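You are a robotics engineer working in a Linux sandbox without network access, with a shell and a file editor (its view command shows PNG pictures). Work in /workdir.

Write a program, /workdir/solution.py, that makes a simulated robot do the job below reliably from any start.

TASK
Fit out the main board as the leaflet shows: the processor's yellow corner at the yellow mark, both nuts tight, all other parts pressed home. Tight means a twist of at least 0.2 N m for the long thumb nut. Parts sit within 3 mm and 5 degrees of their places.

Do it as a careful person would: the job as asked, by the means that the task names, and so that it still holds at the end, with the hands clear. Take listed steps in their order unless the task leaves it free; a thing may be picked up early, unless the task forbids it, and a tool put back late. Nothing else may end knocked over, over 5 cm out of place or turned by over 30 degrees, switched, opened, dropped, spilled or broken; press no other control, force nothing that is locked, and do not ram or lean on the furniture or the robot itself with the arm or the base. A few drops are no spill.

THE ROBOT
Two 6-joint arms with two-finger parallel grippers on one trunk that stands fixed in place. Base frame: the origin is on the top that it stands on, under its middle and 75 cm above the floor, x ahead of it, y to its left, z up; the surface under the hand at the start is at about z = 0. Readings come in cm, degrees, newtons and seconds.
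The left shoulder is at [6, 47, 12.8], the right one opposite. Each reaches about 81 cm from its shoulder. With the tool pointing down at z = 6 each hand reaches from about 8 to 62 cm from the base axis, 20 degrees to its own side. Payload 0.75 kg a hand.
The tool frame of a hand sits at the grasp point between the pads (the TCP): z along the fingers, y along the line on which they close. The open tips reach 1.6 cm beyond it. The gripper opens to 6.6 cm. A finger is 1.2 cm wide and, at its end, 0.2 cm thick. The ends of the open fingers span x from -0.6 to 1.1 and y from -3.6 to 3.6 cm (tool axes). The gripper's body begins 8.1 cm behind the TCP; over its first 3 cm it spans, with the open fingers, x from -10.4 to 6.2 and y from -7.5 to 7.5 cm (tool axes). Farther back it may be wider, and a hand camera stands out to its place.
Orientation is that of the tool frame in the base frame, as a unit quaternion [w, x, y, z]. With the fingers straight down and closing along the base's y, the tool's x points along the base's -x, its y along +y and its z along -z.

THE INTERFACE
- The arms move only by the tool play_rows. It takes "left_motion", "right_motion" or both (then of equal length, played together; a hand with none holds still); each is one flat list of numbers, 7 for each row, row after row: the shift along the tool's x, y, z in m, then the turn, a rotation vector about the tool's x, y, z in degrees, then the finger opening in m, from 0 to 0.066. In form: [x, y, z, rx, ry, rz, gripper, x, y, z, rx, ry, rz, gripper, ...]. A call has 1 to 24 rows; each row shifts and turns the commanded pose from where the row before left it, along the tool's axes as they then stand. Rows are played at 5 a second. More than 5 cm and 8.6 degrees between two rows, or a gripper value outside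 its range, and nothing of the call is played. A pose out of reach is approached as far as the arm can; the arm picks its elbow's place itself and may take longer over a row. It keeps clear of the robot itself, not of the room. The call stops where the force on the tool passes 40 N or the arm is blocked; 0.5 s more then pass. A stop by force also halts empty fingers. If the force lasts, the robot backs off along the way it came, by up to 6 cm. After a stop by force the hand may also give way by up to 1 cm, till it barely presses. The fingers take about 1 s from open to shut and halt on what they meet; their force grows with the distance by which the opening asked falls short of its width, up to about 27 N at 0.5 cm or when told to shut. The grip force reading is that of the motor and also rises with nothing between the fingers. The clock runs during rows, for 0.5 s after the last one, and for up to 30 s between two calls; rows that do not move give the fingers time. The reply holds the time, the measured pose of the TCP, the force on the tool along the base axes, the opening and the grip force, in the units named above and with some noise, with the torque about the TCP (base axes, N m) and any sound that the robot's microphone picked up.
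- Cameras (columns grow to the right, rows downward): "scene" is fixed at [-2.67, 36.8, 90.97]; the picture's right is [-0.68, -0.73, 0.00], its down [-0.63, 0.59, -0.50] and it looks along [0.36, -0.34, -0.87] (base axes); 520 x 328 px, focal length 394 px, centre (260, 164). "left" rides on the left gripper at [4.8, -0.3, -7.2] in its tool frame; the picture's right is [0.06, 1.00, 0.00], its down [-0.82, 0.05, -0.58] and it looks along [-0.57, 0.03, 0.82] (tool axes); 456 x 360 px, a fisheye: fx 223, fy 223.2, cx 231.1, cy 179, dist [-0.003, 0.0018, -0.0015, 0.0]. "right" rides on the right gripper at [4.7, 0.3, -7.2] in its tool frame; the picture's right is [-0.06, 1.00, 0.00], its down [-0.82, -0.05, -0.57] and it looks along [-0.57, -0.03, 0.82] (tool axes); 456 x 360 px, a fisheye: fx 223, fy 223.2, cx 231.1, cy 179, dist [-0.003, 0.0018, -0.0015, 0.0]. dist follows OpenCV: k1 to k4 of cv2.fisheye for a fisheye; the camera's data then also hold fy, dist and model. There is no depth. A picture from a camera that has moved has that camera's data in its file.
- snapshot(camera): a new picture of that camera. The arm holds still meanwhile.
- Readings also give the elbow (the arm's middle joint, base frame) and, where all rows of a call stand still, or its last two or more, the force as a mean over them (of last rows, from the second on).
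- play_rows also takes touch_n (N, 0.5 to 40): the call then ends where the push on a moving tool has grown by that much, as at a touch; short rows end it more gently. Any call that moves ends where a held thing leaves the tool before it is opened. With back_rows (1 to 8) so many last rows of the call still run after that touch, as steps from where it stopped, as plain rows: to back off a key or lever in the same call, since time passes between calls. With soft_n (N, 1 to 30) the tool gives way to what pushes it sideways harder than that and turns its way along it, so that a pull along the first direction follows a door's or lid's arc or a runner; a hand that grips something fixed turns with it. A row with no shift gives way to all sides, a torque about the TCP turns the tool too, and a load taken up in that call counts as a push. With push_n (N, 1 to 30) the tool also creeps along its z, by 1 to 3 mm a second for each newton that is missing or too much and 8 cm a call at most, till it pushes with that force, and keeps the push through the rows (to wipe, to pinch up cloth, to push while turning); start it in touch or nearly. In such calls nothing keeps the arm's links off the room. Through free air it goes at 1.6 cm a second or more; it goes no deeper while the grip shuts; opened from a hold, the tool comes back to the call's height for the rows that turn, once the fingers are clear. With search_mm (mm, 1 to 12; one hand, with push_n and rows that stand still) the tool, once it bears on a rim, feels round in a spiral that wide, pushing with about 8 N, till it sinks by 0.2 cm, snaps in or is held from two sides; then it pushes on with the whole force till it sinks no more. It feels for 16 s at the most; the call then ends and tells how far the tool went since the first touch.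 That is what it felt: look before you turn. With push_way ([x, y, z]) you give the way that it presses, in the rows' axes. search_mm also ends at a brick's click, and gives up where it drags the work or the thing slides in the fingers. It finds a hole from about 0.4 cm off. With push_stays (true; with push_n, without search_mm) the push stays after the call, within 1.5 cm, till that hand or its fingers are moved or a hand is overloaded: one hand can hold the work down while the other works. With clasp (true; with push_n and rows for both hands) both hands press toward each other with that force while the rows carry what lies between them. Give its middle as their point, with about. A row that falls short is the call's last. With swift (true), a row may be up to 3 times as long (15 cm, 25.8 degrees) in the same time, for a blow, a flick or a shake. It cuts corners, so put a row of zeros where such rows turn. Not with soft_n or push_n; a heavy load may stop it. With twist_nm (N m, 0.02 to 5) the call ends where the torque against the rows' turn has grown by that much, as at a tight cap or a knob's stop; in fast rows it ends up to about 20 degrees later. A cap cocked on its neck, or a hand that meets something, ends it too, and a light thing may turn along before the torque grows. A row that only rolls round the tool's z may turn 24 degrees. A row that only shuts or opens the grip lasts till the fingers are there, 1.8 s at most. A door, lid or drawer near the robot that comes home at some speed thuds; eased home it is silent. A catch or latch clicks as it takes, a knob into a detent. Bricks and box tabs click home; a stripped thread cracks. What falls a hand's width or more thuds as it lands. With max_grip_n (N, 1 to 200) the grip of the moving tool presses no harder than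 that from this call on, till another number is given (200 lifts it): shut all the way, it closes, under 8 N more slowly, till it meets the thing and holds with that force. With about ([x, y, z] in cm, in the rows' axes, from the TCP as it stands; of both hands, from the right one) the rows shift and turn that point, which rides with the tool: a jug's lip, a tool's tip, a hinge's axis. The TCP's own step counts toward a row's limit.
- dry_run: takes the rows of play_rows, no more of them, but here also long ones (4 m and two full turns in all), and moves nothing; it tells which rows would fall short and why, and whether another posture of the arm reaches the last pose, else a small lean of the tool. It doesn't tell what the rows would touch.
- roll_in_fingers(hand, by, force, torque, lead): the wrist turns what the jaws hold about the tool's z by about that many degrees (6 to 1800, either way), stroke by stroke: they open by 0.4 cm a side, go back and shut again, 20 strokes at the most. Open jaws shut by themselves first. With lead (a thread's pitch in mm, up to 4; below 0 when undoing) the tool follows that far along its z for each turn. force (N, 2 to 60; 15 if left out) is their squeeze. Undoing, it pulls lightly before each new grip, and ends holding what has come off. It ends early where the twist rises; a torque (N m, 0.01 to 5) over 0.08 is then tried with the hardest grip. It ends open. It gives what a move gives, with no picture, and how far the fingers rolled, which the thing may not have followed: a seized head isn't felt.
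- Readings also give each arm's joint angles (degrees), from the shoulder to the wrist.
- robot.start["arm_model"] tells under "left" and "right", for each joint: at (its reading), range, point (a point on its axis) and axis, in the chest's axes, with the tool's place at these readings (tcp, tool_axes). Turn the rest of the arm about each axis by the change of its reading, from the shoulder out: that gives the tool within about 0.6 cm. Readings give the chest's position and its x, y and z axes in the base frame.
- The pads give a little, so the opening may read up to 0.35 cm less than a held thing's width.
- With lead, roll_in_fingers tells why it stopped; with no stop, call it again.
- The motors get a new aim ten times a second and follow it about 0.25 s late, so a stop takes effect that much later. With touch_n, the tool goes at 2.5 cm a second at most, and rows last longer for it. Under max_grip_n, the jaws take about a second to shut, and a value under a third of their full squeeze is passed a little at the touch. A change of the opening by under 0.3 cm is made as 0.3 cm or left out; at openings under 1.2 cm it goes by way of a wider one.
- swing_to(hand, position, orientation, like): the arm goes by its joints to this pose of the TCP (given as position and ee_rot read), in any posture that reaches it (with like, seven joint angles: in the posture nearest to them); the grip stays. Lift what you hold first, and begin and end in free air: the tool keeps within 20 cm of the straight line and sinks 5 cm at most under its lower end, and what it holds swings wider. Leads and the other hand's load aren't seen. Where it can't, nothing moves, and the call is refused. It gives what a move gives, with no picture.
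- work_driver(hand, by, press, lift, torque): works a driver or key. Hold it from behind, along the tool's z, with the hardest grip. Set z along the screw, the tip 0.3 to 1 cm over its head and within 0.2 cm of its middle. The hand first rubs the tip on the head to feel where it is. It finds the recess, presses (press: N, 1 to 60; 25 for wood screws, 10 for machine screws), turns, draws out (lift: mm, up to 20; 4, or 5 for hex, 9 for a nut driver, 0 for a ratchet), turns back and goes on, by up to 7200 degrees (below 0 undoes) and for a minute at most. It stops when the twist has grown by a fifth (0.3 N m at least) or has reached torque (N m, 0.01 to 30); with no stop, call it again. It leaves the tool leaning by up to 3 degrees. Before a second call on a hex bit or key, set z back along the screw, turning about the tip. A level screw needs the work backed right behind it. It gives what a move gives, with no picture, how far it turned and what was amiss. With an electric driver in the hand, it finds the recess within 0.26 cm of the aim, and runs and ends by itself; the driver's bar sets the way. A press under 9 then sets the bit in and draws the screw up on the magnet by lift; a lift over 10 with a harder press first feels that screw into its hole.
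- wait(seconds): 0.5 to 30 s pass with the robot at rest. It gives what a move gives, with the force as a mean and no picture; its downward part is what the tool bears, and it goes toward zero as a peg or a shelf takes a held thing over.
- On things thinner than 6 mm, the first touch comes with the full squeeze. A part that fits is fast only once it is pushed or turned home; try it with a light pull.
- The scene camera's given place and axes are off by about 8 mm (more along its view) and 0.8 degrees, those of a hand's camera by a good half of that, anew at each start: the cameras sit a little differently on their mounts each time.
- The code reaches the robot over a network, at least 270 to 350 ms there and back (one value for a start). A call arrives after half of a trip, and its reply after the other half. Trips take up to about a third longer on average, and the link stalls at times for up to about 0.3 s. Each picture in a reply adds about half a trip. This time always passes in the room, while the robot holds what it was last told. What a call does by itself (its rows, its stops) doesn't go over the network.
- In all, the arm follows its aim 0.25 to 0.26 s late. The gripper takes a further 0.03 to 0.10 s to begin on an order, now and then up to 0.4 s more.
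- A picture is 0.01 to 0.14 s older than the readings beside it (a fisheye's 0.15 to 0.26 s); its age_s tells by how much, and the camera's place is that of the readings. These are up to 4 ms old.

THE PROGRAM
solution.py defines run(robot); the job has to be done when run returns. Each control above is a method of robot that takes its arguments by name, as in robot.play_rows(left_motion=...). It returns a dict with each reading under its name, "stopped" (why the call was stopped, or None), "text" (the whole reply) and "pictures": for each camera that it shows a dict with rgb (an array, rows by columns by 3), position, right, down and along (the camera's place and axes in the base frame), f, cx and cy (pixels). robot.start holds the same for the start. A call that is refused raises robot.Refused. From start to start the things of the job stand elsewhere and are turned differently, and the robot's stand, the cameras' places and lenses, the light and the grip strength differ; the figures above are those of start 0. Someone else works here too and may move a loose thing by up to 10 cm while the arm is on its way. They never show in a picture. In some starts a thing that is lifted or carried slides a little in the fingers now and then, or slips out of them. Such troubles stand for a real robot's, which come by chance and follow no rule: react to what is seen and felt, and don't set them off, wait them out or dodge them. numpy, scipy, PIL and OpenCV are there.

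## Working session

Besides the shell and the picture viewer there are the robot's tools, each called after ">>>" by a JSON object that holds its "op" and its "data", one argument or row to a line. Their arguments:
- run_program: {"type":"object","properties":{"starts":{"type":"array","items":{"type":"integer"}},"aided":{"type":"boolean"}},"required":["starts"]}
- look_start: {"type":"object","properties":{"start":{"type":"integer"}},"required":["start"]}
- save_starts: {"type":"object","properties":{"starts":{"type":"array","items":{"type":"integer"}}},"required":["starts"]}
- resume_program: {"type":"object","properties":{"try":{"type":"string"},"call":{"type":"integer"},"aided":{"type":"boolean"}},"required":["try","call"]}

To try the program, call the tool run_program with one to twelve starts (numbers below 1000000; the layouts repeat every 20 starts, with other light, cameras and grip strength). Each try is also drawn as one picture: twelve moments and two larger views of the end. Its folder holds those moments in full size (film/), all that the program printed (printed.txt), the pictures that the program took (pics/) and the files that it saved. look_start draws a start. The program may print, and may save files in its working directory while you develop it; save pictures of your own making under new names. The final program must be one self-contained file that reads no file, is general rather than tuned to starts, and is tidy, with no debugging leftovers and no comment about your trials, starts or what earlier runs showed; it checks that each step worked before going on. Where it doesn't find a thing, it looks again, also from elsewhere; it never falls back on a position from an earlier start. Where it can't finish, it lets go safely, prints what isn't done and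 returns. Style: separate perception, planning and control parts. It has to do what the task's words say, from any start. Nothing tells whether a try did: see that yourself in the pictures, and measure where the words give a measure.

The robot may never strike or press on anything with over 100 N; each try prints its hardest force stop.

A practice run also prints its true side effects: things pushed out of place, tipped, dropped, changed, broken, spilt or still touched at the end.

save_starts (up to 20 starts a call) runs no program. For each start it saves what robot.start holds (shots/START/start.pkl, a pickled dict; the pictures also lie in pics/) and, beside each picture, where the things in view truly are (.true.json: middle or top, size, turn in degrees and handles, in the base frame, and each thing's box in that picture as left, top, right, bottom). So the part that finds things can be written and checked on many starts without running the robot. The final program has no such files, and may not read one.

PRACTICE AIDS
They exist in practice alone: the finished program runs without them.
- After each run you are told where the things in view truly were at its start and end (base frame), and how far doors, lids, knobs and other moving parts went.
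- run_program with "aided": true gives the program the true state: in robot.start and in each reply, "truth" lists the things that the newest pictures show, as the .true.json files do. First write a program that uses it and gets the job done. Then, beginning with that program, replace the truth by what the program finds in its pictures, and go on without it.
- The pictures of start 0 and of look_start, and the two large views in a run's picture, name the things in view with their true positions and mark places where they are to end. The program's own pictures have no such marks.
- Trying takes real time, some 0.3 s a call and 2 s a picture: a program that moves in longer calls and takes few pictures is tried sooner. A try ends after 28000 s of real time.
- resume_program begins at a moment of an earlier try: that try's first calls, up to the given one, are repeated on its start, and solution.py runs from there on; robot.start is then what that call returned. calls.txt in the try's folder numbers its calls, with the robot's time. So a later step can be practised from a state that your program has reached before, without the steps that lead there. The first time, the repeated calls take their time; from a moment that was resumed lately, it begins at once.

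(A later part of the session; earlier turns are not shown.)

```bash
cd /workdir; cat src/f_scene.py src/j_room.py src/k_grasps.py src/l_plan.py
```

```text
# ======================================================================================
# Perception: what stands where
# ======================================================================================

CELL, CORNER, CELLS = 0.1, np.array([-36.0, -56.0]), (740, 1120)


def cell_of(points):
    index = ((points[..., :2] - CORNER) / CELL + 0.5).astype(np.int32)
    return np.clip(index[..., 0], 0, CELLS[0] - 1), np.clip(index[..., 1], 0, CELLS[1] - 1)


def raise_heights(heights, solid, M):
    """Draws the top of a solid into a map of heights."""
    for piece in solid.pieces:
        corners, normals = apply(M, piece.corners), piece.normals @ M[:3, :3].T
        (i0, j0), (i1, j1) = cell_of(corners.min(0)), cell_of(corners.max(0))
        x, y = CORNER[0] + CELL * np.arange(i0, i1 + 1)[:, None], CORNER[1] + CELL * np.arange(j0, j1 + 1)
        top, bottom = np.full((len(x), len(y)), corners[:, 2].max()), np.full((len(x), len(y)), -1e3)
        for normal, offset in zip(normals, piece.offsets + normals @ M[:3, 3] + 0.01):
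            z = (offset - normal[0] * x - normal[1] * y) / (normal[2] if abs(normal[2]) > 1e-5 else 1e-5)
            top, bottom = (top, np.maximum(bottom, z)) if normal[2] < -1e-5 else (np.minimum(top, z), bottom)
        window = heights[i0:i1 + 1, j0:j1 + 1]
        window[:] = np.where(top >= bottom, np.maximum(window, top), window)
    return heights


class Tints:
    """Pixels as brightness and two hues, ready to be compared with colours."""

    def __init__(self, rgb):
        self.level, self.a, self.b = np.moveaxis(rgb @ OPPONENT.T.astype(np.float32), -1, 0)
        clipped = np.maximum(rgb.max(-1) - 225, 0)
        self.weight = (2.5 + 0.01 * self.level + 0.075 * np.hypot(self.a, self.b) + 0.1 * clipped) ** -2

    def unlike(self, colour, darkest=0.4):
        """Squared error of each pixel against a colour, in any light from darkest on and with some sheen."""
        level, a, b = np.moveaxis(np.asarray(colour, np.float32) @ OPPONENT.T.astype(np.float32), -1, 0)
        light = (level * self.level / 400 + (a * self.a + b * self.b) * self.weight) / (level ** 2 / 400 + (a * a + b * b) * self.weight)
        light = np.clip(light, darkest, 1.2)
        sheen = self.level - light * level
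        return (sheen / np.where(sheen > 0, 22, 10)) ** 2 + ((self.a - light * a) ** 2 + (self.b - light * b) ** 2) * self.weight


@dataclass(eq=False)
class Part:
    """What is known of a part.

    pose: None while it is missing. place: where to look for it. views: those taken since it last moved.
    hints: poses that it may well have. ghosts: places where it seemed to be, and the fingers met nothing.
    sure: its pose is beyond doubt. alarms: how often it was wrongly thought to have left that pose.
    fast: it has been snapped or screwed home. misses: how often it has missed its seat. step: the step that it has done."""
    kind: Kind
    pose: np.ndarray = None
    place: np.ndarray = None
    views: list = field(default_factory=list)
    hints: dict = field(default_factory=dict)
    ghosts: list = field(default_factory=list)
    sure: bool = False
    alarms: int = 0
    fast: bool = False
    misses: int = 0
    step: str = None

    def middle(self):
        return apply(self.pose, self.kind.middle())

    def doubt(self):
        """Notes that the part may have moved."""
        self.place, self.views, self.sure = self.middle(), [], False

    def lose(self):
        self.doubt()
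        self.place[2], self.hints["last"], self.pose = min(self.place[2], BOARD_TOP), self.pose, None


class Scene:
    """The parts, and the heights of everything else that a hand could meet."""

    def __init__(self):
        self.parts = [Part(kind) for _, kind, _ in STEPS]
        self.floor = raise_heights(np.zeros(CELLS, np.float32), KIT, np.eye(4))
        self.open_ground = cv2.dilate((self.floor[::5, ::5] > 0).astype(np.uint8), np.ones((21, 21))) > 0
        self.blanket = 7.0
        self.clutter = self.clutter_heights()

    def bodies(self, without=None):
        return [(part.kind.solid, part.pose) for part in self.parts if part.pose is not None and part is not without]

    def surroundings(self, without=None):
        return [(KIT, np.eye(4))] + self.bodies(without) + GROUND

    def supports(self, without=None):
        """The heights of what a part could rest on."""
        return cv2.erode(self.heights(without), np.ones((3, 3)))

    def clutter_heights(self):
        """Wherever a wide patch of ground is not known to be open, something is taken to stand: steep in front, sheer at its sides."""
        closed = cv2.morphologyEx((~self.open_ground).astype(np.uint8), cv2.MORPH_OPEN, np.ones((19, 19)))
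        inward = cv2.distanceTransform(np.repeat(closed, 8, axis=1), cv2.DIST_L2, 5)[:, 4::8] * 5 * CELL
        return cv2.resize(np.minimum(1.8 * inward, 26), CELLS[::-1])

    def map_ground(self, views, base):
        """Marks as open the ground where the views show bare table; the robot's base stands at the given pose."""
        x, y = (CORNER[k] + CELL * np.arange(2, CELLS[k], 5) for k in (0, 1))
        ground = np.dstack(np.meshgrid(x, y, [0.0], indexing="ij"))
        votes = np.zeros(ground.shape[:2])
        for view in views:
            pixels = view.project(ground)
            near = np.linalg.norm(ground - view.pose[:3, 3], axis=-1) < 2.6 * view.pose[2, 3]
            bare = view.shows(pixels) & near & (Tints(view.sample(pixels)).unlike(TABLE, 0.55) < 9)
            votes += cv2.morphologyEx(bare.astype(np.uint8), cv2.MORPH_OPEN, np.ones((3, 3)))
        mat = cv2.dilate((self.floor[2::5, 2::5] > 0).astype(np.uint8), np.ones((5, 5))) > 0
        patches = cv2.connectedComponents(((votes > 0) | mat).astype(np.uint8), connectivity=4)[1]
        self.open_ground = patches == patches[mat][0]
        self.blanket, self.clutter = 0.0, raise_heights(self.clutter_heights(), STANDS, base)

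    def heights(self, without=None):
        heights = self.floor.copy()
        for solid, M in self.bodies(without):
            raise_heights(heights, solid, M)
        return heights
# ======================================================================================
# Planning: free space, routes and viewpoints
# ======================================================================================

# Up to this height, things that have been moved may stand anywhere.
STRAYS = 3.8


def hand_points():
    """Points on the hand's skin: place with the fingers shut, the way each moves as they open, and its grade of margin."""
    rows = []
    for back in (0, 0.3, 0.6, 1.0, 1.5, 2.1, 2.8, 3.6, 4.6, 5.8, 7.0, 8.2, 9.2):
        x0, x1, y0, y1 = (np.interp(back, TIP[2] - FINGER[:, 0], FINGER[:, k]) for k in range(1, 5))
        grade = 1 + np.searchsorted([1.2, 3.0, 5.0], back)
        rows += [(x, s * y, TIP[2] - back, s, grade) for x in np.linspace(x0, x1, 5) for y in (y0, y1) for s in (-1, 1)]
    rows = np.array(rows + [(*point, 0, 5) for point in Solid(HAND_BODY, 2.4).points], np.float32)
    return rows[:, :3], rows[:, 3], rows[:, 4].astype(int)


HAND_POINTS, HAND_SIDES, HAND_GRADES = hand_points()


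def skin(poses, openings):
    """The hand's points for an array of tool poses with their openings."""
    poses = poses.astype(np.float32)
    points = HAND_POINTS @ np.swapaxes(poses[:, :3, :3], 1, 2) + poses[:, None, :3, 3]
    half = np.broadcast_to(openings, len(poses)).astype(np.float32) / 2
    return points + (half[:, None] * HAND_SIDES)[..., None] * poses[:, None, :3, 1]


class Room:
    """The heights of what is in the way, widened by several grades of margin."""

    MARGINS = np.array([0, 0.1, 0.2, 0.4, 0.7, 1.2, 1.8, 2.4])

    def __init__(self, scene, without=None):
        levels = [np.maximum(np.maximum(scene.heights(without), scene.clutter), scene.blanket)]
        for step in np.round(np.diff(self.MARGINS) / CELL).astype(int):
            levels.append(cv2.dilate(levels[-1], cv2.getStructuringElement(cv2.MORPH_ELLIPSE, (2 * step + 1,) * 2)))
        self.levels = np.array(levels)

    def gap(self, points, grades, floor=0.0):
        """How high each point is above what lies within its margin, and above a floor."""
        return points[..., 2] - np.maximum(self.levels[(grades, *cell_of(points))], floor)

    def hand_gap(self, poses, openings, wider=0, floor=0.0):
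        gaps = [(self.gap(skin(poses[k:k + 500], np.broadcast_to(openings, len(poses))[k:k + 500]), HAND_GRADES + wider, floor)
                 - 0.6 * self.MARGINS[HAND_GRADES - 1]).min(1) for k in range(0, len(poses), 500)]
        return np.concatenate(gaps + [[]])

    def opening_for(self, tool, grasp, most):
        """How far the fingers should open round a part, with the tool at a pose: by the most leeway that there is room for."""
        for leeway, wider in ((1.8, 1), (1.3, 1), (LEEWAY, 0)):
            if leeway <= most and self.hand_gap(tool[None], grasp.openings(leeway), wider)[0] > 0:
                return grasp.openings(leeway)[0]
        return grasp.openings(SCANT)[0]

    def in_sight(self, eyes, target, beyond):
        """Whether lines from the eyes to a target stay free till they are within a given distance of it."""
        lines = target + unit(eyes - target)[:, None] * np.linspace(beyond, beyond + 10, 40)[:, None]
        return self.gap(lines, 1).min(1) > 0


def between_postures(path, step=0.03):
    return np.vstack([np.linspace(a, b, 2 + int(np.abs((b - a) * [1, 1, 1, 0.5, 0.5, 0.25]).max() / step))[1:]
                      for a, b in zip(path, path[1:])])


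def route(eyes, room, side, start, goal, opening, load=None):
    """Postures that lead from start to goal, with the arm raised at the shoulder as far as is needed.

    load: the points, in the tool's frame, of what the hand holds."""
    def gaps(postures):
        poses = eyes.tool(side, postures)
        gap = room.hand_gap(poses, opening, 2, STRAYS)
        if load is not None:
            gap = np.minimum(gap, room.gap(load @ np.swapaxes(poses[:, :3, :3], 1, 2) + poses[:, None, :3, 3], 4, STRAYS).min(1))
        return gap

    def lifts(q):
        raised = q - np.radians([0, 2, 4, 7, 11, 16, 23, 32])[:, None] * np.eye(6)[1]
        return list(raised[gaps(raised) > 1.0]) or [raised[-1]]

    best, best_gap = None, -np.inf
    ups, downs = lifts(start), lifts(goal)
    for k in range(max(len(ups), len(downs))):
        up, down = ups[min(k, len(ups) - 1)], downs[min(k, len(downs) - 1)]
        gap = gaps(between_postures([up, down])).min()
        if gap > best_gap:
            best, best_gap = [up, down, goal], gap
        if gap > 1.0:
            break
    return best


def viewpoint(eyes, room, side, start, target, distance, taken, rng, steep=0.6, size=2.0):
    """A posture from which the hand's camera sees the target, near to start and from a way not yet taken, or None."""
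    count, mount = 1500, eyes.calibration.mount(side)
    poses = np.tile(np.eye(4), (count, 1, 1))
    lean = Rotation.from_rotvec(np.c_[rng.normal(0, 0.45, (count, 2)), np.zeros(count)]).as_matrix()
    poses[:, :3, :3] = lean @ about(2, rng.uniform(-np.pi, np.pi, count)) @ DOWN
    sight = unit(np.c_[rng.uniform(-0.2, 0.2, count), rng.uniform(-0.4, -0.1, count), np.ones(count)]) @ mount[:3, :3].T
    ranges = distance * rng.uniform(0.95, 1.35, count)
    poses[:, :3, 3] = target - np.einsum("nij,nj->ni", poses[:, :3, :3], mount[:3, 3] + sight * ranges[:, None])
    postures, cameras = eyes.posture(side, poses), (poses @ mount)[:, :3, 3]
    ways = unit(cameras - target)
    usable = np.flatnonzero((eyes.calibration.chains[side].margin(postures) > 4) & (ways[:, 2] > 0.35))
    usable = usable[(room.hand_gap(poses[usable], WIDEST, 2, STRAYS) > 1.2) & room.in_sight(cameras[usable], target, size)]
    if not len(usable):
        return None
    novelty = np.min([np.linalg.norm(ways - way, axis=1) for way in taken] + [np.full(count, 0.9)], axis=0)
    score = novelty + steep * ways[:, 2] - ranges / distance - 0.08 * np.abs(postures - start).max(1)
    return postures[usable[score[usable].argmax()]]
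# ======================================================================================
# Planning: ways to hold a part
# ======================================================================================

LEEWAY, SCANT = 0.8, 0.45
NUT_GRIP = 2.75
NEAR_TIPS = HAND_GRADES <= 3
PAD = np.array([(x, 0, TIP[2] - back) for x in np.linspace(-0.05, 0.75, 5) for back in np.arange(0.05, 1.5, 0.15)])


@dataclass
class Grasps:
    """Poses of the tool in a part's frame, with the widths between the fingers and what each grasp costs."""
    poses: np.ndarray
    widths: np.ndarray
    costs: np.ndarray

    def __len__(self):
        return len(self.widths)

    def __getitem__(self, index):
        return Grasps(self.poses[index], self.widths[index], self.costs[index])

    def openings(self, leeway=LEEWAY):
        return np.minimum(self.widths + leeway, WIDEST)

    def turned(self, symmetries):
        """These grasps for each of the part's symmetries, one after the other."""
        count = len(symmetries)
        return Grasps((symmetries[:, None] @ self.poses).reshape(-1, 4, 4), np.tile(self.widths, count), np.tile(self.costs, count))


def clearances(solid, points):
    return solid.clearance(points.reshape(-1, 3)).reshape(points.shape[:-1])


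def pad_contact(solid, poses, widths, pad=PAD, dent=0.1):
    """The share of the worse pad that lies on the part."""
    pads = pad + np.multiply.outer(np.outer(widths / 2 - dent, [-1, 1]), Y)[:, :, None]
    points = np.einsum("nij,nspj->nspi", poses[:, :3, :3], pads) + poses[:, None, None, :3, 3]
    return (clearances(solid, points) < 0.03).mean(2).min(1)


@functools.cache
def grasps_of(kind):
    """The ways to hold a kind of part. A round one is held firmly only where it is met well inside the pads."""
    rows = []
    for (middle, axis, width), sign, degrees, bite in itertools.product(kind.grips, (-1, 1), range(0, 360, 15), (-0.3, 0, 0.25, 0.55, 0.9)):
        along = turn(axis, degrees) @ (Y if abs(axis[2]) > 0.9 else -Z)
        R = np.c_[np.cross(sign * axis, along), sign * axis, along]
        rows.append((pose(R, middle + bite * along - R @ TIP), width))
    poses, widths = (np.array(column) for column in zip(*rows))
    contact = pad_contact(kind.solid, poses, widths)
    firm = pad_contact(kind.solid, poses, widths, PAD[PAD[:, 2] < TIP[2] - 0.15], 0.01) if kind.rolls() else contact
    free = (clearances(kind.solid, skin(poses, widths + 0.2)) - 0.6 * (HAND_GRADES == 5)).min(1) > 0.07
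    return Grasps(poses, widths, 0.25 / (firm + 0.1))[free & (contact > 0.07)]


def slips_off(kind, grasps, ways):
    """Whether the opened fingers come off the part without touching it, along the given ways in its frame."""
    points = skin(grasps.poses, grasps.openings())[:, NEAR_TIPS]
    ways = np.broadcast_to(ways, (len(grasps), 3))[:, None]
    return np.min([clearances(kind.solid, points + d * ways).min(1) for d in (0.25, 0.5, 0.8, 1.2, 1.8, 2.6)], axis=0) > 0.12


def hand_balls(grasps):
    """Middles of balls that cover the hand, in the part's frame, and their radii."""
    rows = []
    for back in (0.35, 1.1, 2.0, 3.1, 4.5, 6.2, 8.2):
        x0, x1, y0, y1 = (np.interp(back, TIP[2] - FINGER[:, 0], FINGER[:, k]) for k in range(1, 5))
        rows += [((x0 + x1) / 2, s * (y0 + y1) / 2, TIP[2] - back, s, 0.55 * (x1 - x0)) for s in (-1, 1)]
    rows += [(0, y, -9, 0, 3.4) for y in (-5.5, 0, 5.5)] + [(0, 0, z, 0, 4.5) for z in (-14, -20)]
    rows = np.array(rows + [(5.3, 0, -8.5, 0, 2), (-9, 0, -12, 0, 3.6), (-5.5, 0, -12.5, 0, 3)], np.float32)
    local = rows[:, :3] + np.outer(grasps.widths / 2 + 0.4, rows[:, 3])[..., None] * Y
    return (local @ np.swapaxes(grasps.poses[:, :3, :3], 1, 2) + grasps.poses[:, None, :3, 3]).astype(np.float32), rows[:, 4]


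def hands_gap(first, second):
    """How far apart two hands stay, for pairs of grasps on one part."""
    (a, radii), (b, _) = hand_balls(first), hand_balls(second)
    squares = (a ** 2).sum(2)[:, :, None] + (b ** 2).sum(2)[:, None] - 2 * a @ np.swapaxes(b, 1, 2)
    return (np.sqrt(np.maximum(squares, 0)) - 1.1 * (radii[:, None] + radii)).min((1, 2))


def showing(eyes, room, hold, starts, rng):
    """Postures, by side, in which one hand shows what it holds to the other hand's camera, or None.

    A slip shows best from the side, and the turn of the beeper's foot from below."""
    count, kind, side, base = 1200, hold.part.kind, hold.side, eyes.calibration.base()
    place, mount, tools, postures = apply(base, (28, 0, 20)), eyes.calibration.mount(other(side)), {}, {}
    points = {side: apply(hold.carried(np.eye(4)), kind.middle()), other(side): apply(mount, unit([0, -0.25, 1]) * (12 + looks_of(kind).radius))}
    for hand, lean in zip(SIDES, (-1, 1)):
        M = np.tile(np.eye(4), (count, 1, 1))
        leans = Rotation.from_rotvec(rng.normal((lean, -0.2, 0), 0.25, (count, 3))).as_matrix()
        M[:, :3, :3] = base[:3, :3] @ leans @ about(2, rng.uniform(-np.pi, np.pi, count)) @ DOWN
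        M[:, :3, 3] = place - M[:, :3, :3] @ points[hand]
        q = eyes.posture(hand, M)
        usable = (eyes.calibration.chains[hand].margin(q) > 8) & (room.hand_gap(M, WIDEST, 2) > 1)
        tools[hand], postures[hand] = M[usable], q[usable]
    ways = np.einsum("ikl,jk->ijl", tools[side][:, :3, :3], unit((tools[other(side)] @ mount)[:, :3, 3] - place))
    score = 0.8 * np.abs(ways[..., 1]) + 0.6 * ways[..., 2] - 2 * (kind is BEEPER) * ways @ hold.grasp.poses[0][2, :3]
    efforts = {hand: 0.04 * np.abs(postures[hand] - starts[hand]).max(1) for hand in SIDES}
    order = np.argsort(efforts[side][:, None] + efforts[other(side)] - score, axis=None)
    for i, j in np.transpose(np.unravel_index(order[:6000:20], score.shape)):
        path = eyes.tool(other(side), between_postures([starts[other(side)], postures[other(side)][j]], 0.1))
        if hands_gap(Grasps(tools[side][[i]], hold.grasp.widths, None), Grasps(path, np.full(len(path), WIDEST), None)).min() > 1.2:
            return {side: postures[side][i], other(side): postures[other(side)][j]}
    return None
# ======================================================================================
# Planning: from where a part lies to its seat
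# ======================================================================================


def free_spots(room, radius):
    """Level, open places to set a part down on: the best one of each of a few zones."""
    heights, step = room.levels[0, ::5, ::5], 5 * CELL
    x, y = np.meshgrid(*(CORNER[k] + step * np.arange(heights.shape[k]) for k in (0, 1)), indexing="ij")

    def highest(image, reach):
        return cv2.dilate(image, cv2.getStructuringElement(cv2.MORPH_ELLIPSE, (2 * round(reach / step) + 1,) * 2))

    tops = room.levels[3, ::5, ::5]
    level = (highest(tops, radius + 0.5) + highest(-heights, radius + 1.0) < 0.05) & (heights < MAT_TOP + 0.05)
    crowd = sum(np.clip(highest(tops, reach) - heights - 0.5 * (reach - 2), 0, 3) / reach for reach in (2.5, 4, 6, 9))
    spots = []
    for x0, y0 in ((-20, 0), (-17, 20), (-17, -20), (2, 24), (2, -24)):
        score = np.where(level, crowd + 0.04 * np.hypot(x - x0, y - y0), np.inf)
        best = np.unravel_index(score.argmin(), score.shape)
        spots += [np.array([x[best], y[best], heights[best]])] if score[best] < 2 else []
    return spots


@dataclass
class Move:
    """What to do next: the action, the pose of the part for it, and the hand and grasp that take it there or over."""
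    cost: float
    action: str
    site: np.ndarray
    side: str
    grasp: Grasps


class Planner:
    """Finds the cheapest way to a part's seat: straight there, or with changes of grasp on the table or between the hands."""

    STAGING, HANDOVER = 2.0, 3.0

    def __init__(self, eyes, scene, part, seat, whim):
        """whim gives random extra costs, so that a new attempt need not repeat a failed one."""
        self.eyes, self.kind, self.room = eyes, part.kind, Room(scene, part)
        self.seat, self.symmetries, self.grasps = seat, part.kind.symmetries(), grasps_of(part.kind)
        self.own = {side: self.grasps.costs + whim(len(self.grasps)) for side in SIDES}
        self.values = {side: self.own[side] + self.seat_costs(side, self.grasps).min(0) for side in SIDES}
        self.stages, self.takers = [], None

    def site_costs(self, side, sites, grasps, scant=False):
        """What it costs to grip or let go at sites that are tilted alike, by site, symmetry and grasp.

        scant: the fingers open less, and the margins round the hand shrink."""
        turned, up, chain = grasps.turned(self.symmetries), sites[0][2, :3], self.eyes.calibration.chains[side]
        costs = np.full((len(sites), len(turned)), np.inf)
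        askew = 0.72 if len(sites) == 1 else 0.14 if self.kind.rolls() else 0.25
        usable = np.flatnonzero((turned.poses[:, :3, 2] @ up < -0.45) & (np.abs(turned.poses[:, :3, 1] @ up) < askew))
        usable = usable[slips_off(self.kind, turned[usable], up)] if len(usable) else usable
        tools = np.asarray(sites)[:, None] @ turned.poses[usable]
        margin = np.minimum(*(chain.margin(self.eyes.posture(side, shift(height * Z) @ tools)) for height in (0, 3)))
        i, j = np.nonzero(margin > 1)
        gap = self.room.hand_gap(tools[i, j], turned.openings(SCANT if scant else LEEWAY)[usable[j]], -scant)
        i, j, gap = i[gap > 0], j[gap > 0], gap[gap > 0]
        gap = np.minimum(gap, self.room.hand_gap(tools[i, j], turned.widths[usable[j]], -scant))
        cramped = self.room.hand_gap(tools[i, j], turned.openings()[usable[j]], 1) < 0
        lean = np.arccos(-tools[i, j, 2, 2].clip(-1, 1)) ** 2 + 4 * tools[i, j, 2, 1] ** 2
        cost = 1.5 * np.exp(-margin[i, j] / 7) + 0.8 * (1 - gap / 0.2).clip(0) + 0.7 * cramped + 0.4 * lean
        costs[i, usable[j]] = np.where(gap > 0, cost, np.inf)
        return costs.reshape(len(sites), len(self.symmetries), len(grasps))

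    def eased_costs(self, side, sites, grasps, ways):
        """The least cost over several ways: how far above the site, whether with scant room, and what that adds."""
        return np.min([self.site_costs(side, shift(lift * Z) @ sites, grasps, scant) + extra for lift, scant, extra in ways], axis=0)

    def seat_costs(self, side, grasps):
        """What it costs to put the part in, by symmetry and grasp. Pressing does the last of the way."""
        lean = np.degrees(np.arccos(-grasps.poses[:, 2, 2].clip(-1, 1)))
        tips = grasps.poses[:, :3, :3] @ TIP + grasps.poses[:, :3, 3]
        costs = 1.0 * (lean / 45) ** 2 + 0.3 * np.linalg.norm(tips[:, :2], axis=1) + 4 * grasps.poses[:, 2, 1] ** 2
        if self.kind is NUT:
            costs = np.where((lean < 8) & (grasps.widths > 2), costs, np.inf)
        ways = [(0, False, 0), (0.25, False, 0.4)]
        if len(grasps) == 1:
            ways.append((0.6 if self.kind is PROCESSOR else 0.3, True, 1))
        return costs + self.eased_costs(side, [self.seat], grasps, ways)[0]

    def meetings(self, side, givers):
        """Costs of handing the part over in the air, by giver and taker; and for a single giver its poses, by taker."""
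        takers, first = self.takers, SIDES.index(side)
        cosine = givers.poses[:, :3, 2] @ takers.poses[:, :3, 2].T
        costs, sites = np.full(cosine.shape, np.inf), np.zeros((len(takers), 4, 4))
        i, j = np.nonzero((cosine < 0.3) & (cosine > -0.6) & slips_off(self.kind, givers, -givers.poses[:, :3, 2])[:, None])
        gap = np.concatenate([hands_gap(givers[i[k:k + 2000]], takers[j[k:k + 2000]]) for k in range(0, len(i), 2000)] + [[]])
        i, j, gap = i[gap > 0.1], j[gap > 0.1], gap[gap > 0.1]
        a, b = givers.poses[i, :3, 2], takers.poses[j, :3, 2]
        up, left = -unit(a + b), unit(b - a) * (1 - 2 * first)
        axes = np.stack([np.cross(left, up), left, up], 1)
        for pitch, roll in itertools.product((0, -25), (0, -18, 18)):
            M = np.tile(np.eye(4), (len(i), 1, 1))
            M[:, :3, :3] = turn(Y, pitch) @ turn(X, roll) @ axes
            M[:, :3, 3] = np.array([28, 0, 19]) - M[:, :3, :3] @ self.kind.middle()
            M = self.eyes.calibration.base() @ M
            margin = np.minimum(*(self.eyes.calibration.chains[s].margin(self.eyes.posture(s, M @ G))
                                  for s, G in ((side, givers.poses[i]), (other(side), takers.poses[j]))))
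            cost = np.where(margin > 10, self.HANDOVER + 3 * np.exp(-margin / 10) + (1 - gap / 0.8).clip(0), np.inf)
            better = cost < costs[i, j]
            costs[i[better], j[better]], sites[j[better]] = cost[better], M[better]
        return costs, sites

    def widen(self):
        """Takes changes of grasp into the reckoning."""
        kind, grasps = self.kind, self.grasps
        spots = free_spots(self.room, np.linalg.norm(kind.solid.high - kind.middle()))
        for rest in kind.rests if spots else []:
            sites = np.array([shift(spot) @ pose(turn(Z, yaw)) @ rest for spot in spots
                              for yaw in range(0, 360 // (kind.turns if abs(rest[2, 2]) > 0.99 else 1), 45)])
            self.stages.append((sites, self.STAGING + (0.15 / kind.firmness(rest[:3, :3])) ** 2 * (not kind.rolls()), None))
        tables = [{side: self.site_costs(side, sites, grasps).min(1) for side in SIDES} for sites, _, _ in self.stages]
        firm = (np.abs(grasps.poses[:, :3, 2]).max(1) > 0.99) & (kind is not PROCESSOR)
        self.taking = np.flatnonzero(firm & slips_off(kind, grasps, -grasps.poses[:, :3, 2]) & (grasps.costs < 1.5))
        some = self.symmetries[::max(1, kind.turns // 4)]
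        self.takers, self.taking = grasps[self.taking].turned(some), np.tile(self.taking, len(some))
        pairs = {side: self.meetings(side, grasps)[0] if len(self.takers) else np.zeros((len(grasps), 0)) for side in SIDES}
        for _ in range(3):
            self.stages = [(sites, cost, np.min([(table[s] + self.values[s]).min(1) for s in SIDES], axis=0))
                           for (sites, cost, _), table in zip(self.stages, tables)]
            for side in SIDES:
                ways = [(table[side] + onward[:, None]).min(0) + cost for (_, cost, onward), table in zip(self.stages, tables)]
                ways.append((pairs[side] + self.values[other(side)][self.taking]).min(1, initial=np.inf))
                self.values[side] = np.minimum(self.values[side], self.own[side] + np.min(ways, axis=0))

    def best(self, moves, good):
        """The cheapest of the moves that a function lists, looking at changes of grasp only if none is good."""
        move = min(moves(), key=lambda m: m.cost)
        if move.cost > good and self.takers is None:
            self.widen()
            move = min(moves(), key=lambda m: m.cost)
        return move if np.isfinite(move.cost) else None

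    def pick(self, site):
        """How to take up the part where it lies."""
        tables = {side: self.eased_costs(side, [site], self.grasps, [(0, False, 0), (0, True, 2.5)])[0] for side in SIDES}

        def moves():
            for side in SIDES:
                total = tables[side] + self.values[side]
                s, g = np.unravel_index(total.argmin(), total.shape)
                yield Move(total[s, g], "pick", site @ self.symmetries[s], side, self.grasps[[g]])

        return self.best(moves, 5.0)

    def fasten(self):
        """How to reach the part in its seat: round a nut's head, or with both fingertips spread along the top of any other."""
        kind, nut, poses = self.kind, self.kind is NUT, []
        size = kind.solid.high - kind.solid.low
        along = 90 * (size[0] > size[1] + 0.1)
        width, height = (2.4, NUT_GRIP) if nut else (np.clip(size[:2].max() - 1.0, 0, 5.4), kind.solid.high[2])
        for yaw, lean in itertools.product(range(0, 360, 15 if kind.rolls() else 360 // max(kind.turns, 2)), (0,) if nut else (0, -15, 15, -30, 30)):
            R = turn(Z, along + yaw) @ DOWN @ turn(Y, lean)
            lowest = TIP - 0.5 * np.sign(R[2, 0].round(3)) * X
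            poses.append(pose(R, height * Z - R @ lowest))
        touches = Grasps(np.array(poses), np.full(len(poses), width), np.zeros(len(poses)))
        costs = np.array([self.site_costs(side, [self.seat], touches, not nut)[0, 0] for side in SIDES])
        costs += 20 * (1 + touches.poses[:, 2, 2])
        s, t = np.unravel_index(costs.argmin(), costs.shape)
        return Move(costs[s, t], "fasten", self.seat, SIDES[s], touches[[t]]) if np.isfinite(costs[s, t]) else None

    def onward(self, side, grasp, misses):
        """What to do with the part when it is held so, and has missed its seat so often."""
        def moves():
            costs = self.seat_costs(side, grasp)[:, 0] + misses ** 2
            yield Move(costs.min(), "seat", self.seat @ self.symmetries[costs.argmin()], side, grasp)
            for sites, cost, values in self.stages:
                ways = [(0, False, 0), (0.3, False, 0.7), (0.9, True, 4)]
                total = self.eased_costs(side, sites, grasp, ways)[..., 0] + np.minimum(values, 30)[:, None] + cost
                k, s = np.unravel_index(total.argmin(), total.shape)
                yield Move(total[k, s], "stage", sites[k] @ self.symmetries[s], side, grasp)
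            if self.takers is not None and len(self.takers):
                costs, sites = self.meetings(side, grasp)
                total = costs[0] + self.values[other(side)][self.taking]
                k = total.argmin()
                yield Move(total[k], "hand over", sites[k], other(side), self.takers[[k]])

        return self.best(moves, 4.5)
```

```bash
cd /workdir; cat src/h_tracking.py; cat dev/h.py dev/full.py dev/lg.sh dev/sum.py
```

```text
# ======================================================================================
# Perception: keeping track of a part, on the table and in the hand
# ======================================================================================


ROLLS = np.arange(0, 90, 3)


def roll_misfits(view, M, bodies):
    """How badly the picture matches the beeper's square foot, for each of some turns about its round body's axis."""
    count, eye, foot = 64, view.pose[:3, 3], apply(M, 0.4 * Z)
    points = square(foot, facing(unit(foot - eye)), 1.3, count)
    pixels, rays = view.project(points), unit(points - eye).reshape(-1, 3)
    free = view.shows(pixels).ravel()
    seen, ramps = view.sample(pixels).reshape(-1, 3)[free], np.indices((count, count)).reshape(2, -1).T / count
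    behind = np.c_[np.ones(len(rays)), ramps, shaded(cast(bodies, eye, rays))[:, 0] / 200]
    misfits = np.zeros(len(ROLLS))
    for k, roll in enumerate(ROLLS if free.sum() > 400 else []):
        hits = cast([(BEEPER.solid, M @ pose(turn(Z, roll)))], eye, rays)
        own = (hits.body == 0)[:, None]
        layers = np.c_[own, hits.normal, ~own * behind].reshape(count, count, -1)
        layers = cv2.GaussianBlur(layers, (0, 0), np.linalg.norm(foot - eye) / view.lens.f[0] / 0.04)
        layers = np.dstack([layers, *np.gradient(layers[..., 0]), cv2.Laplacian(layers[..., 0].copy(), -1)]).reshape(len(rays), -1)[free]
        misfits[k] = np.log(np.mean((seen - layers @ np.linalg.lstsq(layers, seen, rcond=1e-5)[0]) ** 2) + 4)
    return misfits - misfits.min()


def confirm(scene, part, view):
    """Refines a resting part's pose with one more view; tells whether the view shows it where it was."""
    kind, bodies = part.kind, scene.surroundings(part)
    fit = fit_pose([view], kind.solid, part.pose, bodies, spread(0.1, 2.5), (6, 4, 3, 2))
    if min(fit.match - 0.05, likeness(kind, fit.pose, [view], bodies)) < 0.35 - 0.15 * part.alarms:
        part.alarms += 1
        return False
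    views = [view] + best_views(part.views, part.middle(), 3)
    found = Judge(kind, views, bodies, scene.supports(part)).best([fit.pose], 0.1)
    part.pose, part.views, part.sure = found.pose, views, found.clear()
    square_up(scene, part)
    return True


def square_up(scene, part):
    """Settles how a resting beeper is turned about its axis."""
    if part.kind is BEEPER and part.views:
        misfits = sum(roll_misfits(view, part.pose, scene.surroundings(part)) for view in part.views)
        part.pose = part.pose @ pose(turn(Z, (ROLLS[misfits.argmin()] + 45) % 90 - 45))


def has_strayed(tool, planned, cm=0.35, degrees=8):
    return np.linalg.norm(apply(tool, TIP) - apply(planned, TIP)) > cm or angle(inv(tool) @ planned) > degrees


def align_to_fingers(view, tool, width, bodies):
    """Shifts a view of the other hand so that its fingers show where they are known to be."""
    fit = fit_pose([view], Solid(finger_pieces(width, FINGER[:2])), tool, bodies, spread(0.15, 0.3), (6, 4, 3, 2, 2))
    if fit.match > 0.5:
        view.pose = tool @ inv(fit.pose) @ view.pose
    return fit


class Hold:
    """A part in a hand, and how well its pose between the fingers is known.

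    doubtful: it should be shown to the other hand's camera. alarms: how often that has shown nothing new."""

    PADS = TIP - 0.5 * Z
    FRESH = np.linalg.inv(spread([0.07, 0.03, 0.07], [1.0, 2.5, 1.0]))
    SLIPPED = np.linalg.inv(spread([0.35, 0.04, 0.35], [1.5, 12, 1.5]))
    SLIDES = [(0, 0), (0, 0.5), (0.45, 0.2), (-0.45, 0.2), (0, -0.45), (0.45, -0.4), (-0.45, -0.4), (0, -0.9)]

    def __init__(self, side, part, planned, tool):
        """The pads square the part up as they close; what else the tool is off by stays."""
        off = difference(inv(part.pose @ planned.poses[0] @ shift(self.PADS)) @ tool @ shift(self.PADS), np.eye(4))
        kept = shift(self.PADS) @ nudge(np.eye(4), off * [1, 0, 1, 0, 1, 0]) @ shift(-self.PADS)
        self.side, self.part, self.misses = side, part, 0
        self.doubtful, self.alarms = part.kind is BEEPER, 0
        self.grasp = Grasps(planned.poses @ kept, planned.widths, planned.costs)
        self.covariance, self.misfits = self.FRESH, 0.2 * (1 - np.cos(np.radians(4 * ROLLS)))

    def weigh_rolls(self, misfits):
        """Adds to what speaks against each turn of a beeper about its axis, and takes the best turn as the true one."""
        self.misfits = self.misfits + misfits * (misfits.max() > 0.25)
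        best = self.misfits.argmin()
        self.misfits = np.roll(self.misfits, -best)
        self.grasp.poses = pose(turn(Z, 45 - (ROLLS[best] + 45) % 90)) @ self.grasp.poses

    def miss(self):
        """Notes that the part did not go into its socket."""
        self.misses, self.part.misses, self.doubtful = self.misses + 1, self.part.misses + 1, True
        if self.part.kind is BEEPER:
            self.weigh_rolls(1.0 * (np.minimum(ROLLS, 90 - ROLLS) < 18))

    def carried(self, tool):
        return tool @ inv(self.grasp.poses[0])

    def tool_for(self, site):
        return site @ self.grasp.poses[0]

    def update(self, views, bodies, tool):
        """Takes in a view from the holding hand, and perhaps one from the other; tells whether they leave no doubt.

        One view alone is not trusted with a big slip."""
        kind, M, alone = self.part.kind, self.carried(tool), len(views) == 1
        R, lever = tool[:3, :3], M[:3, 3] - apply(tool, self.PADS)
        spin = np.block([[R, -np.cross(lever, R.T).T], [np.zeros((3, 3)), R]])

        def best_fit(slips, covariance, reaches):
            information = np.linalg.inv(spin @ covariance @ spin.T)
            starts = [tool @ shift(self.PADS) @ pose(turn(Y, a), (x, 0, z)) @ shift(-self.PADS) @ inv(tool) @ M for (x, z), a in slips]
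            fits = sorted((fit_pose(views, kind.solid, start, bodies, information, reaches) for start in starts), key=lambda fit: -fit.match)
            return max(((fit.match + likeness(kind, fit.pose, views, bodies), fit) for fit in fits[:5]), key=lambda pair: pair[0])

        prior, patience = self.covariance + 0.3 * self.FRESH, 0.2 * self.alarms * alone
        merit, fit = best_fit([((0, 0), 0)], prior, (5, 4, 3, 2, 2))
        self.merits = [merit]
        if merit < 1.45:
            angles = (-17, 0, 17) if alone or merit > 1.1 else range(-80, 81, 20)
            slipped = best_fit(itertools.product(self.SLIDES, angles), self.SLIPPED, (8, 6, 4, 3, 2, 2, 2))
            self.merits += [slipped[0]]
            self.slip = np.linalg.solve(spin, difference(slipped[1].pose, M))
            if slipped[0] > merit + 0.1 + patience:
                if alone and has_strayed(tool, M @ inv(slipped[1].pose) @ tool, 0.22, 6):
                    return False
                (merit, fit), prior = slipped, self.SLIPPED
        if merit < 0.7 - patience:
            return False
        sight = np.r_[unit(self.PADS - CAMERA_PLACE), 0, 0, 0]
        unmodelled = np.linalg.inv(spread(0.015 * len(views), 0.8)) + np.outer(sight, sight) * (0.1 if alone else 0.04) ** 2
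        H = spin.T @ fit.information @ spin
        H, change = np.linalg.solve(np.eye(6) + H @ unmodelled, H), np.linalg.solve(spin, difference(fit.pose, M))
        self.covariance = np.linalg.inv(np.linalg.inv(prior) + H)
        self.change = self.covariance @ H @ change
        self.grasp.poses = (inv(nudge(M, spin @ self.covariance @ H @ change)) @ tool)[None]
        if kind is BEEPER:
            self.weigh_rolls(sum(roll_misfits(view, self.carried(tool), bodies) for view in views))
        self.part.pose = self.carried(tool)
        return True
"""harness: logging proxy, checkpoints"""
from st import *
import eng, traceback, resource
LOG=open('log.txt','a',buffering=1)
def log(*a): print(*a,file=LOG)
CUR={}
class Proxy:
    def __init__(s,robot,n=0): s.r=robot; s.n=n; s.start=robot.start; s.Refused=robot.Refused; s.t=0
    def __getattr__(s,name):
        f=getattr(s.r,name)
        def g(**k):
            t0=time.time(); r=f(**k); CUR[name]=CUR.get(name,0)+time.time()-t0; s.n+=1; s.truth=r.get('truth') or getattr(s,'truth',None); s.last=r; s.t=r.get('time_s',s.t)
            o={a:(len(b)//7 if a.endswith('motion') else b) for a,b in k.items() if a!='push_way'}
            extra=[l for l in r['text'].split('\n') if l.strip() and 'joints allow' not in l and not l.startswith('stopped') and not any(l.startswith(p) for p in ('time_s','left_','right_','chest','stops so far','stopped in'))] if name!='snapshot' else []
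            if extra or r.get('stopped') or 'push_n' in k: log(f'   [{s.n}] {name} {o} {(r.get("stopped") or "").replace("the commanded pose is now the measured one","SYNC")} ',' / '.join(extra)[:400])
            return r
        return g
def checkpoint(W,name,**extra):
    r=W.robot; W.robot=None
    for a in W.arms.values(): a.robot=None; a.reply={k:v for k,v in a.reply.items() if k not in('pictures',)}
    pickle.dump((W,r.n,extra),open(f'cp_{name}.pkl','wb')); log('CHECKPOINT',name,'call',r.n)
    W.robot=r
    for a in W.arms.values(): a.robot=r
def restore(robot,path):
    W,n,extra=pickle.load(open(path,'rb')); W.robot=Proxy(robot,n)
    for a in W.arms.values(): a.robot=W.robot
    return W,extra
def desc(m):
    T=m.site@m.grasp.poses[0]; return f"{m.action[:5]} {m.side[0]} w{m.grasp.widths[0]:.1f} t{np.degrees(np.arccos(-T[2,2])):.0f}{'lo' if T[2,0]<-0.2 else ''} c{m.cost:.1f}"+(f" @{m.site[0,3]:.0f},{m.site[1,3]:.0f} up{m.site[2,:3].round(1).tolist()}" if m.action=='stage' else '')
def fmt(d): return '[%.2f %.2f %.2f | %.1f %.1f %.1f]'%(*d[:3],*np.degrees(d[3:]))
SHOTS=[]
def shot(W,view,part,label):
    SHOTS.append((overlay(view,[(part.kind.solid,part.pose)],W.scene.surroundings(part),2,part.middle(),75 if part.kind.solid.radius<4.5 else 130)[::1],label))
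    ims=[cv2.resize(i,(300,300),interpolation=cv2.INTER_AREA) for i,_ in SHOTS[-1:]]; im=ims[0].copy(); cv2.putText(im,f'{W.robot.n} {label}',(3,13),0,0.45,(255,0,0),1)
    os.makedirs('shots',exist_ok=True); cv2.imwrite(f'shots/{W.robot.n:04d}.png',im[...,::-1]); SHOTS.clear()
_look=Body.look
def look2(self,side):
    v=_look(self,side); CUR['view']=v; CUR['W']=self; return v
Body.look=look2
_confirm=eng.confirm
def tr(W,part):
    T=getattr(W.robot,'truth',None)
    if not T or 'o' not in CUR: return ''
    T=T['things'] if isinstance(T,dict) else T
    c=[t for t in T if KIND.get(NAMES.get(t['name'])) is part.kind]
    if not c: return 'T-'
    t=min(c,key=lambda t:np.linalg.norm(np.array(t['centre'])-CUR['o']-part.middle())); d=part.middle()-np.array(t['centre'])+CUR['o']
    return 'T err[%.2f %.2f %.2f] yaw %d/%.0f tilt %d/%.0f'%(*d,t['yaw'],np.degrees(np.arctan2(part.pose[1,0],part.pose[0,0])),t['tilt'],np.degrees(np.arccos(min(1,part.pose[2,2]))))
START=int(os.getcwd().split('start')[-1]) if 'start' in os.getcwd() else 0
CUR['o']=np.array([37.5,3+{4:-5,5:-5,12:-10,14:-10,17:-10,19:-10,18:10}.get(START%20,0),0])
def dump(tag,scene,part,view,**k):
    os.makedirs('data',exist_ok=True); T=getattr(CUR['W'].robot,'truth',None)
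    pickle.dump(dict(view=view,poses=[p.pose for p in scene.parts],i=scene.parts.index(part),truth=T,o=CUR['o'],**k),open(f"data/{CUR['W'].robot.n:04d}_{tag}.pkl",'wb'))
def confirm2(scene,part,view):
    dump('confirm',scene,part,view); M=part.pose; r=_confirm(scene,part,view); log('  confirm',r,part.sure,'located',view.located,fmt(difference(part.pose,M)),tr(CUR['W'],part)); shot(CUR['W'],view,part,'confirm'); return r
eng.confirm=confirm=confirm2
Hold.update0=Hold.update
def update2(self,views,bodies,tool):
    W=CUR['W']; dump('held',W.scene,self.part,views,tool=tool,grasp=self.grasp,cov=self.covariance,hands=[(W.arms[s].width,W.tool(s)) for s in SIDES]); r=Hold.update0(self,views,bodies,tool)
    log(f'  held{len(views)} {r} m',' '.join('%.2f'%m for m in self.merits),'' if all(v.located for v in views) else 'noloc',fmt(self.change) if r else fmt(self.slip) if len(self.merits)>1 else '',f'w {W.arms[self.side].width:.2f}',tr(W,self.part)); shot(W,views[-1],self.part,'held'); return r
Hold.update=update2
_glide=Body.glide
def glide2(self,side,M,*a,**k):
    _glide(self,side,M,*a,**k); log(f'   glide {self.robot.n} err',fmt(difference(self.tool(side),M)),'F',self.arms[side].reply[side+'_force'])
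Body.glide=glide2

def observe(W,side,target,label,n=1,dist=13,half=2.5,taken=None):
    taken=[] if taken is None else taken; ims=[]
    for i in range(n):
        g=viewpoint(W.eyes,W.room(),side,W.arms[side].q,np.array(target,float),dist,taken,W.rng,-0.5,2.0)
        W.swing(side,g); v=W.look(side); taken.append(unit(v.pose[:3,3]-target)); snap(W,v,target,label,half)
def snap(W,v,target,label,half=2.5):
    im=np.clip(look(v,target,half,300),0,255).astype(np.uint8); cv2.putText(im,f'{W.robot.n} {label}',(3,13),0,0.45,(255,0,0),1)
    os.makedirs('shots',exist_ok=True); cv2.imwrite(f'shots/{W.robot.n:04d}.png',im[...,::-1])

def wrap(cls,name,before=None,after=None):
    f=getattr(cls,name)
    def g(self,*a,**k):
        if before: before(self,*a,**k)
        r=f(self,*a,**k)
        if after: after(self,r,*a,**k)
        return r
    setattr(cls,name,g)
for _n in ('onward','pick','fasten'): wrap(Planner,_n,None,lambda P,m,*a:(log(' >',CUR['W'].robot.n,desc(m) if m else 'NO MOVE'),CUR.update(site=m.site) if m else 0))
def _held(): W=CUR['W']; return fmt(difference(W.hold.carried(W.tool(W.hold.side)),CUR['site'])) if W.hold else ''
def _tip(A): return (apply(CUR['W'].tool(A.side),TIP)-CUR['site'][:3,3]).round(2)
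wrap(Fitter,"wriggle",lambda W,s,*a:log('   wriggle from',_held()),lambda W,r,s,*a:log('   wriggled to',_held(),W.arms[W.hold.side].snapped))
wrap(Arm,'torque',None,lambda A,r:log('   torque %.2f q6 %.0f w %.2f'%(r,np.degrees(A.q[5]),A.width),tr(CUR['W'],CUR['part'])))
wrap(Arm,'bear',None,lambda A,r,g,f:log('   bore',f,'to',_held() or _tip(A),A.snapped))
wrap(Arm,'twist',None,lambda A,r,*a,**k:log('   twist',r,'q6 %.0f'%np.degrees(A.q[5]),_tip(A),'w',A.width,A.reply[A.side+'_ft_torque'][2],tr(CUR['W'],CUR['part'])))
wrap(Body,'trim',None,lambda W,r,side,grip,goal,*a:log('   trim',W.robot.n,fmt(difference(W.tool(side)@inv(grip),goal))))
wrap(Job,'bring_home',lambda W,p,*a:CUR.update(part=p,W=W))
wrap(Body,'locate',lambda W,p:None if p.sure else log(' > locate',W.robot.n,p.place),lambda W,r,p:log('  at',p.middle().round(2),'up',p.pose[2,:3].round(2),p.sure))
wrap(Hands,'close_on',lambda W,side,*a:CUR.update(t0=W.tool(side)),lambda W,r,side,p,g:log('   closed',fmt(difference(CUR['t0'],p.pose@g.poses[0])),'then',fmt(difference(W.tool(side),CUR['t0']))))
_al=eng.align_to_fingers
def al2(view,tool,*a):
    f=_al(view,tool,*a); log('   fingers %.2f n %d'%(f.match,f.count),fmt(difference(f.pose,tool))); return f
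eng.align_to_fingers=al2
wrap(Hands,'inspect',lambda W:log(' >',W.robot.n,'inspect'))
SL=[]
_follow=Arm.follow
def follow2(A,path,*a,**k):
    q0=A.q.copy(); r=_follow(A,path,*a,**k)
    if r:
        with open('follow.pkl','ab') as f: pickle.dump((A.robot.n,A.side,q0,np.array(path[-2:]),A.aim.copy(),A.q.copy(),A.bias.copy(),A.chain.load(A.q)),f)
    return r
Arm.follow=follow2
eng.print=lambda *a:log('!!',CUR['W'].robot.n,*a)
_fp=eng.find_parts
def fp2(scene,parts,views,rng,*a):
    if len(parts)>1: pickle.dump(views,open('views.pkl','wb'))
    _fp(scene,parts,views,rng,*a)
    if len(parts)==1: p=parts[0]; log('   find',len(views),'views',None if p.pose is None else (p.middle().round(2),p.pose[2,:3].round(2),p.sure,tr(CUR['W'],p)))
eng.find_parts=fp2
def steps(W,names=None,first=0):
    for i,(n,k,s) in enumerate(STEPS):
        if i<first or (names and i not in names): continue
        log('STEP',i,n,'call',W.robot.n,'t',W.robot.t,time.strftime('%H:%M:%S'),'rss %d cpu %.0f rows %.0f snap %.0f'%(resource.getrusage(0).ru_maxrss/1024,time.process_time(),CUR.get('play_rows',0),CUR.get('snapshot',0))); checkpoint(W,str(i))
        if not W.install(n,k,shift(s)):
            log('FAILED',n); break
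def guarded(f):
    def run(robot):
        try: f(robot)
        except Exception: log(traceback.format_exc())
    return run
import sys; sys.path.insert(0,'/workdir/dev')
from h import *
@guarded
def run(robot):
    W=Job(Proxy(robot)); CUR['W']=W; W.SETBACKS=7
    W.explore(); steps(W)
    for s in SIDES: W.park(s)
    log('END',W.robot.n,W.robot.t,time.strftime('%H:%M:%S'),'rss %d cpu %.0f'%(resource.getrusage(0).ru_maxrss/1024,time.process_time()))
#!/bin/bash
# usage: lg.sh RUN FROMCALL TOCALL [all]   (compact log)
f=$(ls -d /workdir/runs/$1*|head -1)/log.txt
python3 - "$f" "${2:-0}" "${3:-99999}" "$4" <<'P'
import sys,re
f,a,b,al=sys.argv[1],int(sys.argv[2]),int(sys.argv[3]),sys.argv[4]; n=0
for l in open(f):
    l=l.rstrip(); m=re.match(r'(?: > (?:locate )?|!! |   \[|   glide |   trim |STEP.* call )(\d+)',l)
    if m: n=int(m.group(1))
    if not a<=n<=b or l.startswith('CHECK') or (not al and re.match('   (trim|glide)',l)) or l.startswith('  at '): continue
    for x,y in ((r'stopped in row \d+ \(\w+ hand\): ',''),('play_rows ',''),(r"'\w+_motion': \d+(, )?",''),('located True ',''),('True sup ',''),("'",''),(r' t [\d.]+ \d\d:.*',''),(r'(?<![\d])0\.(\d)',r'.\1'),(r'-\.00?\b','0'),(r'\.00?\b(?!\d)',''),(' +',' '),('located False','noloc'),('True True','ok'),('T err','T'),(r'\{\} ',''),('wriggled to','wr>'),('wriggle from','wr<'),(' False$',''),('the part ','')):
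        l=re.sub(x,y,l) if x!=r'\.00?\b(?!\d)' else re.sub(r'(?<=\d)\.0\b(?!\d)','',l).replace(' .00',' 0').replace('[.00','[0')
    print(l[:150])
P
import sys,glob,re,collections
for d in sorted(glob.glob(f'/workdir/runs/{sys.argv[1]}_start*')):
    L=open(d+'/log.txt').read().split('\n'); steps=[(int(m.group(1)),int(m.group(2))) for l in L if (m:=re.match(r'STEP (\d+) .* call (\d+)',l))]
    end=[l for l in L if l.startswith(('END','FAILED','Traceback'))]; last=int(end[-1].split()[1]) if end and end[-1].startswith('END') else 0
    print(d.split('/')[-1],' '.join(f'{i}:{(steps[k+1][1] if k+1<len(steps) else last)-c}' for k,(i,c) in enumerate(steps)),'|',' / '.join(e[:40] for e in end))
    out=[]
    for l in L:
        if l.startswith('!!'):
            n,rest=l[3:].split(' ',1); nm,_,msg=rest.partition(': ')
            msg={'the part is not where it should be':'gone','the fingers did not meet the part as they should':'nomeet','the part did not go into its socket':'miss','the part has left the fingers':'DROP','there is no way to its seat':'NOWAY','the hand was stopped':'STOP','the hand was held up':'HELDUP','the part does not get nearer to its seat':'LOOP'}.get(msg,msg)
            nm=nm.replace('first ','1').replace('second ','2')[:5]
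            out.append((f'{nm}:' if not out or nm!=pn else '')+f'{n}{msg}'); pn=nm
    print('   ',' '.join(out))
```

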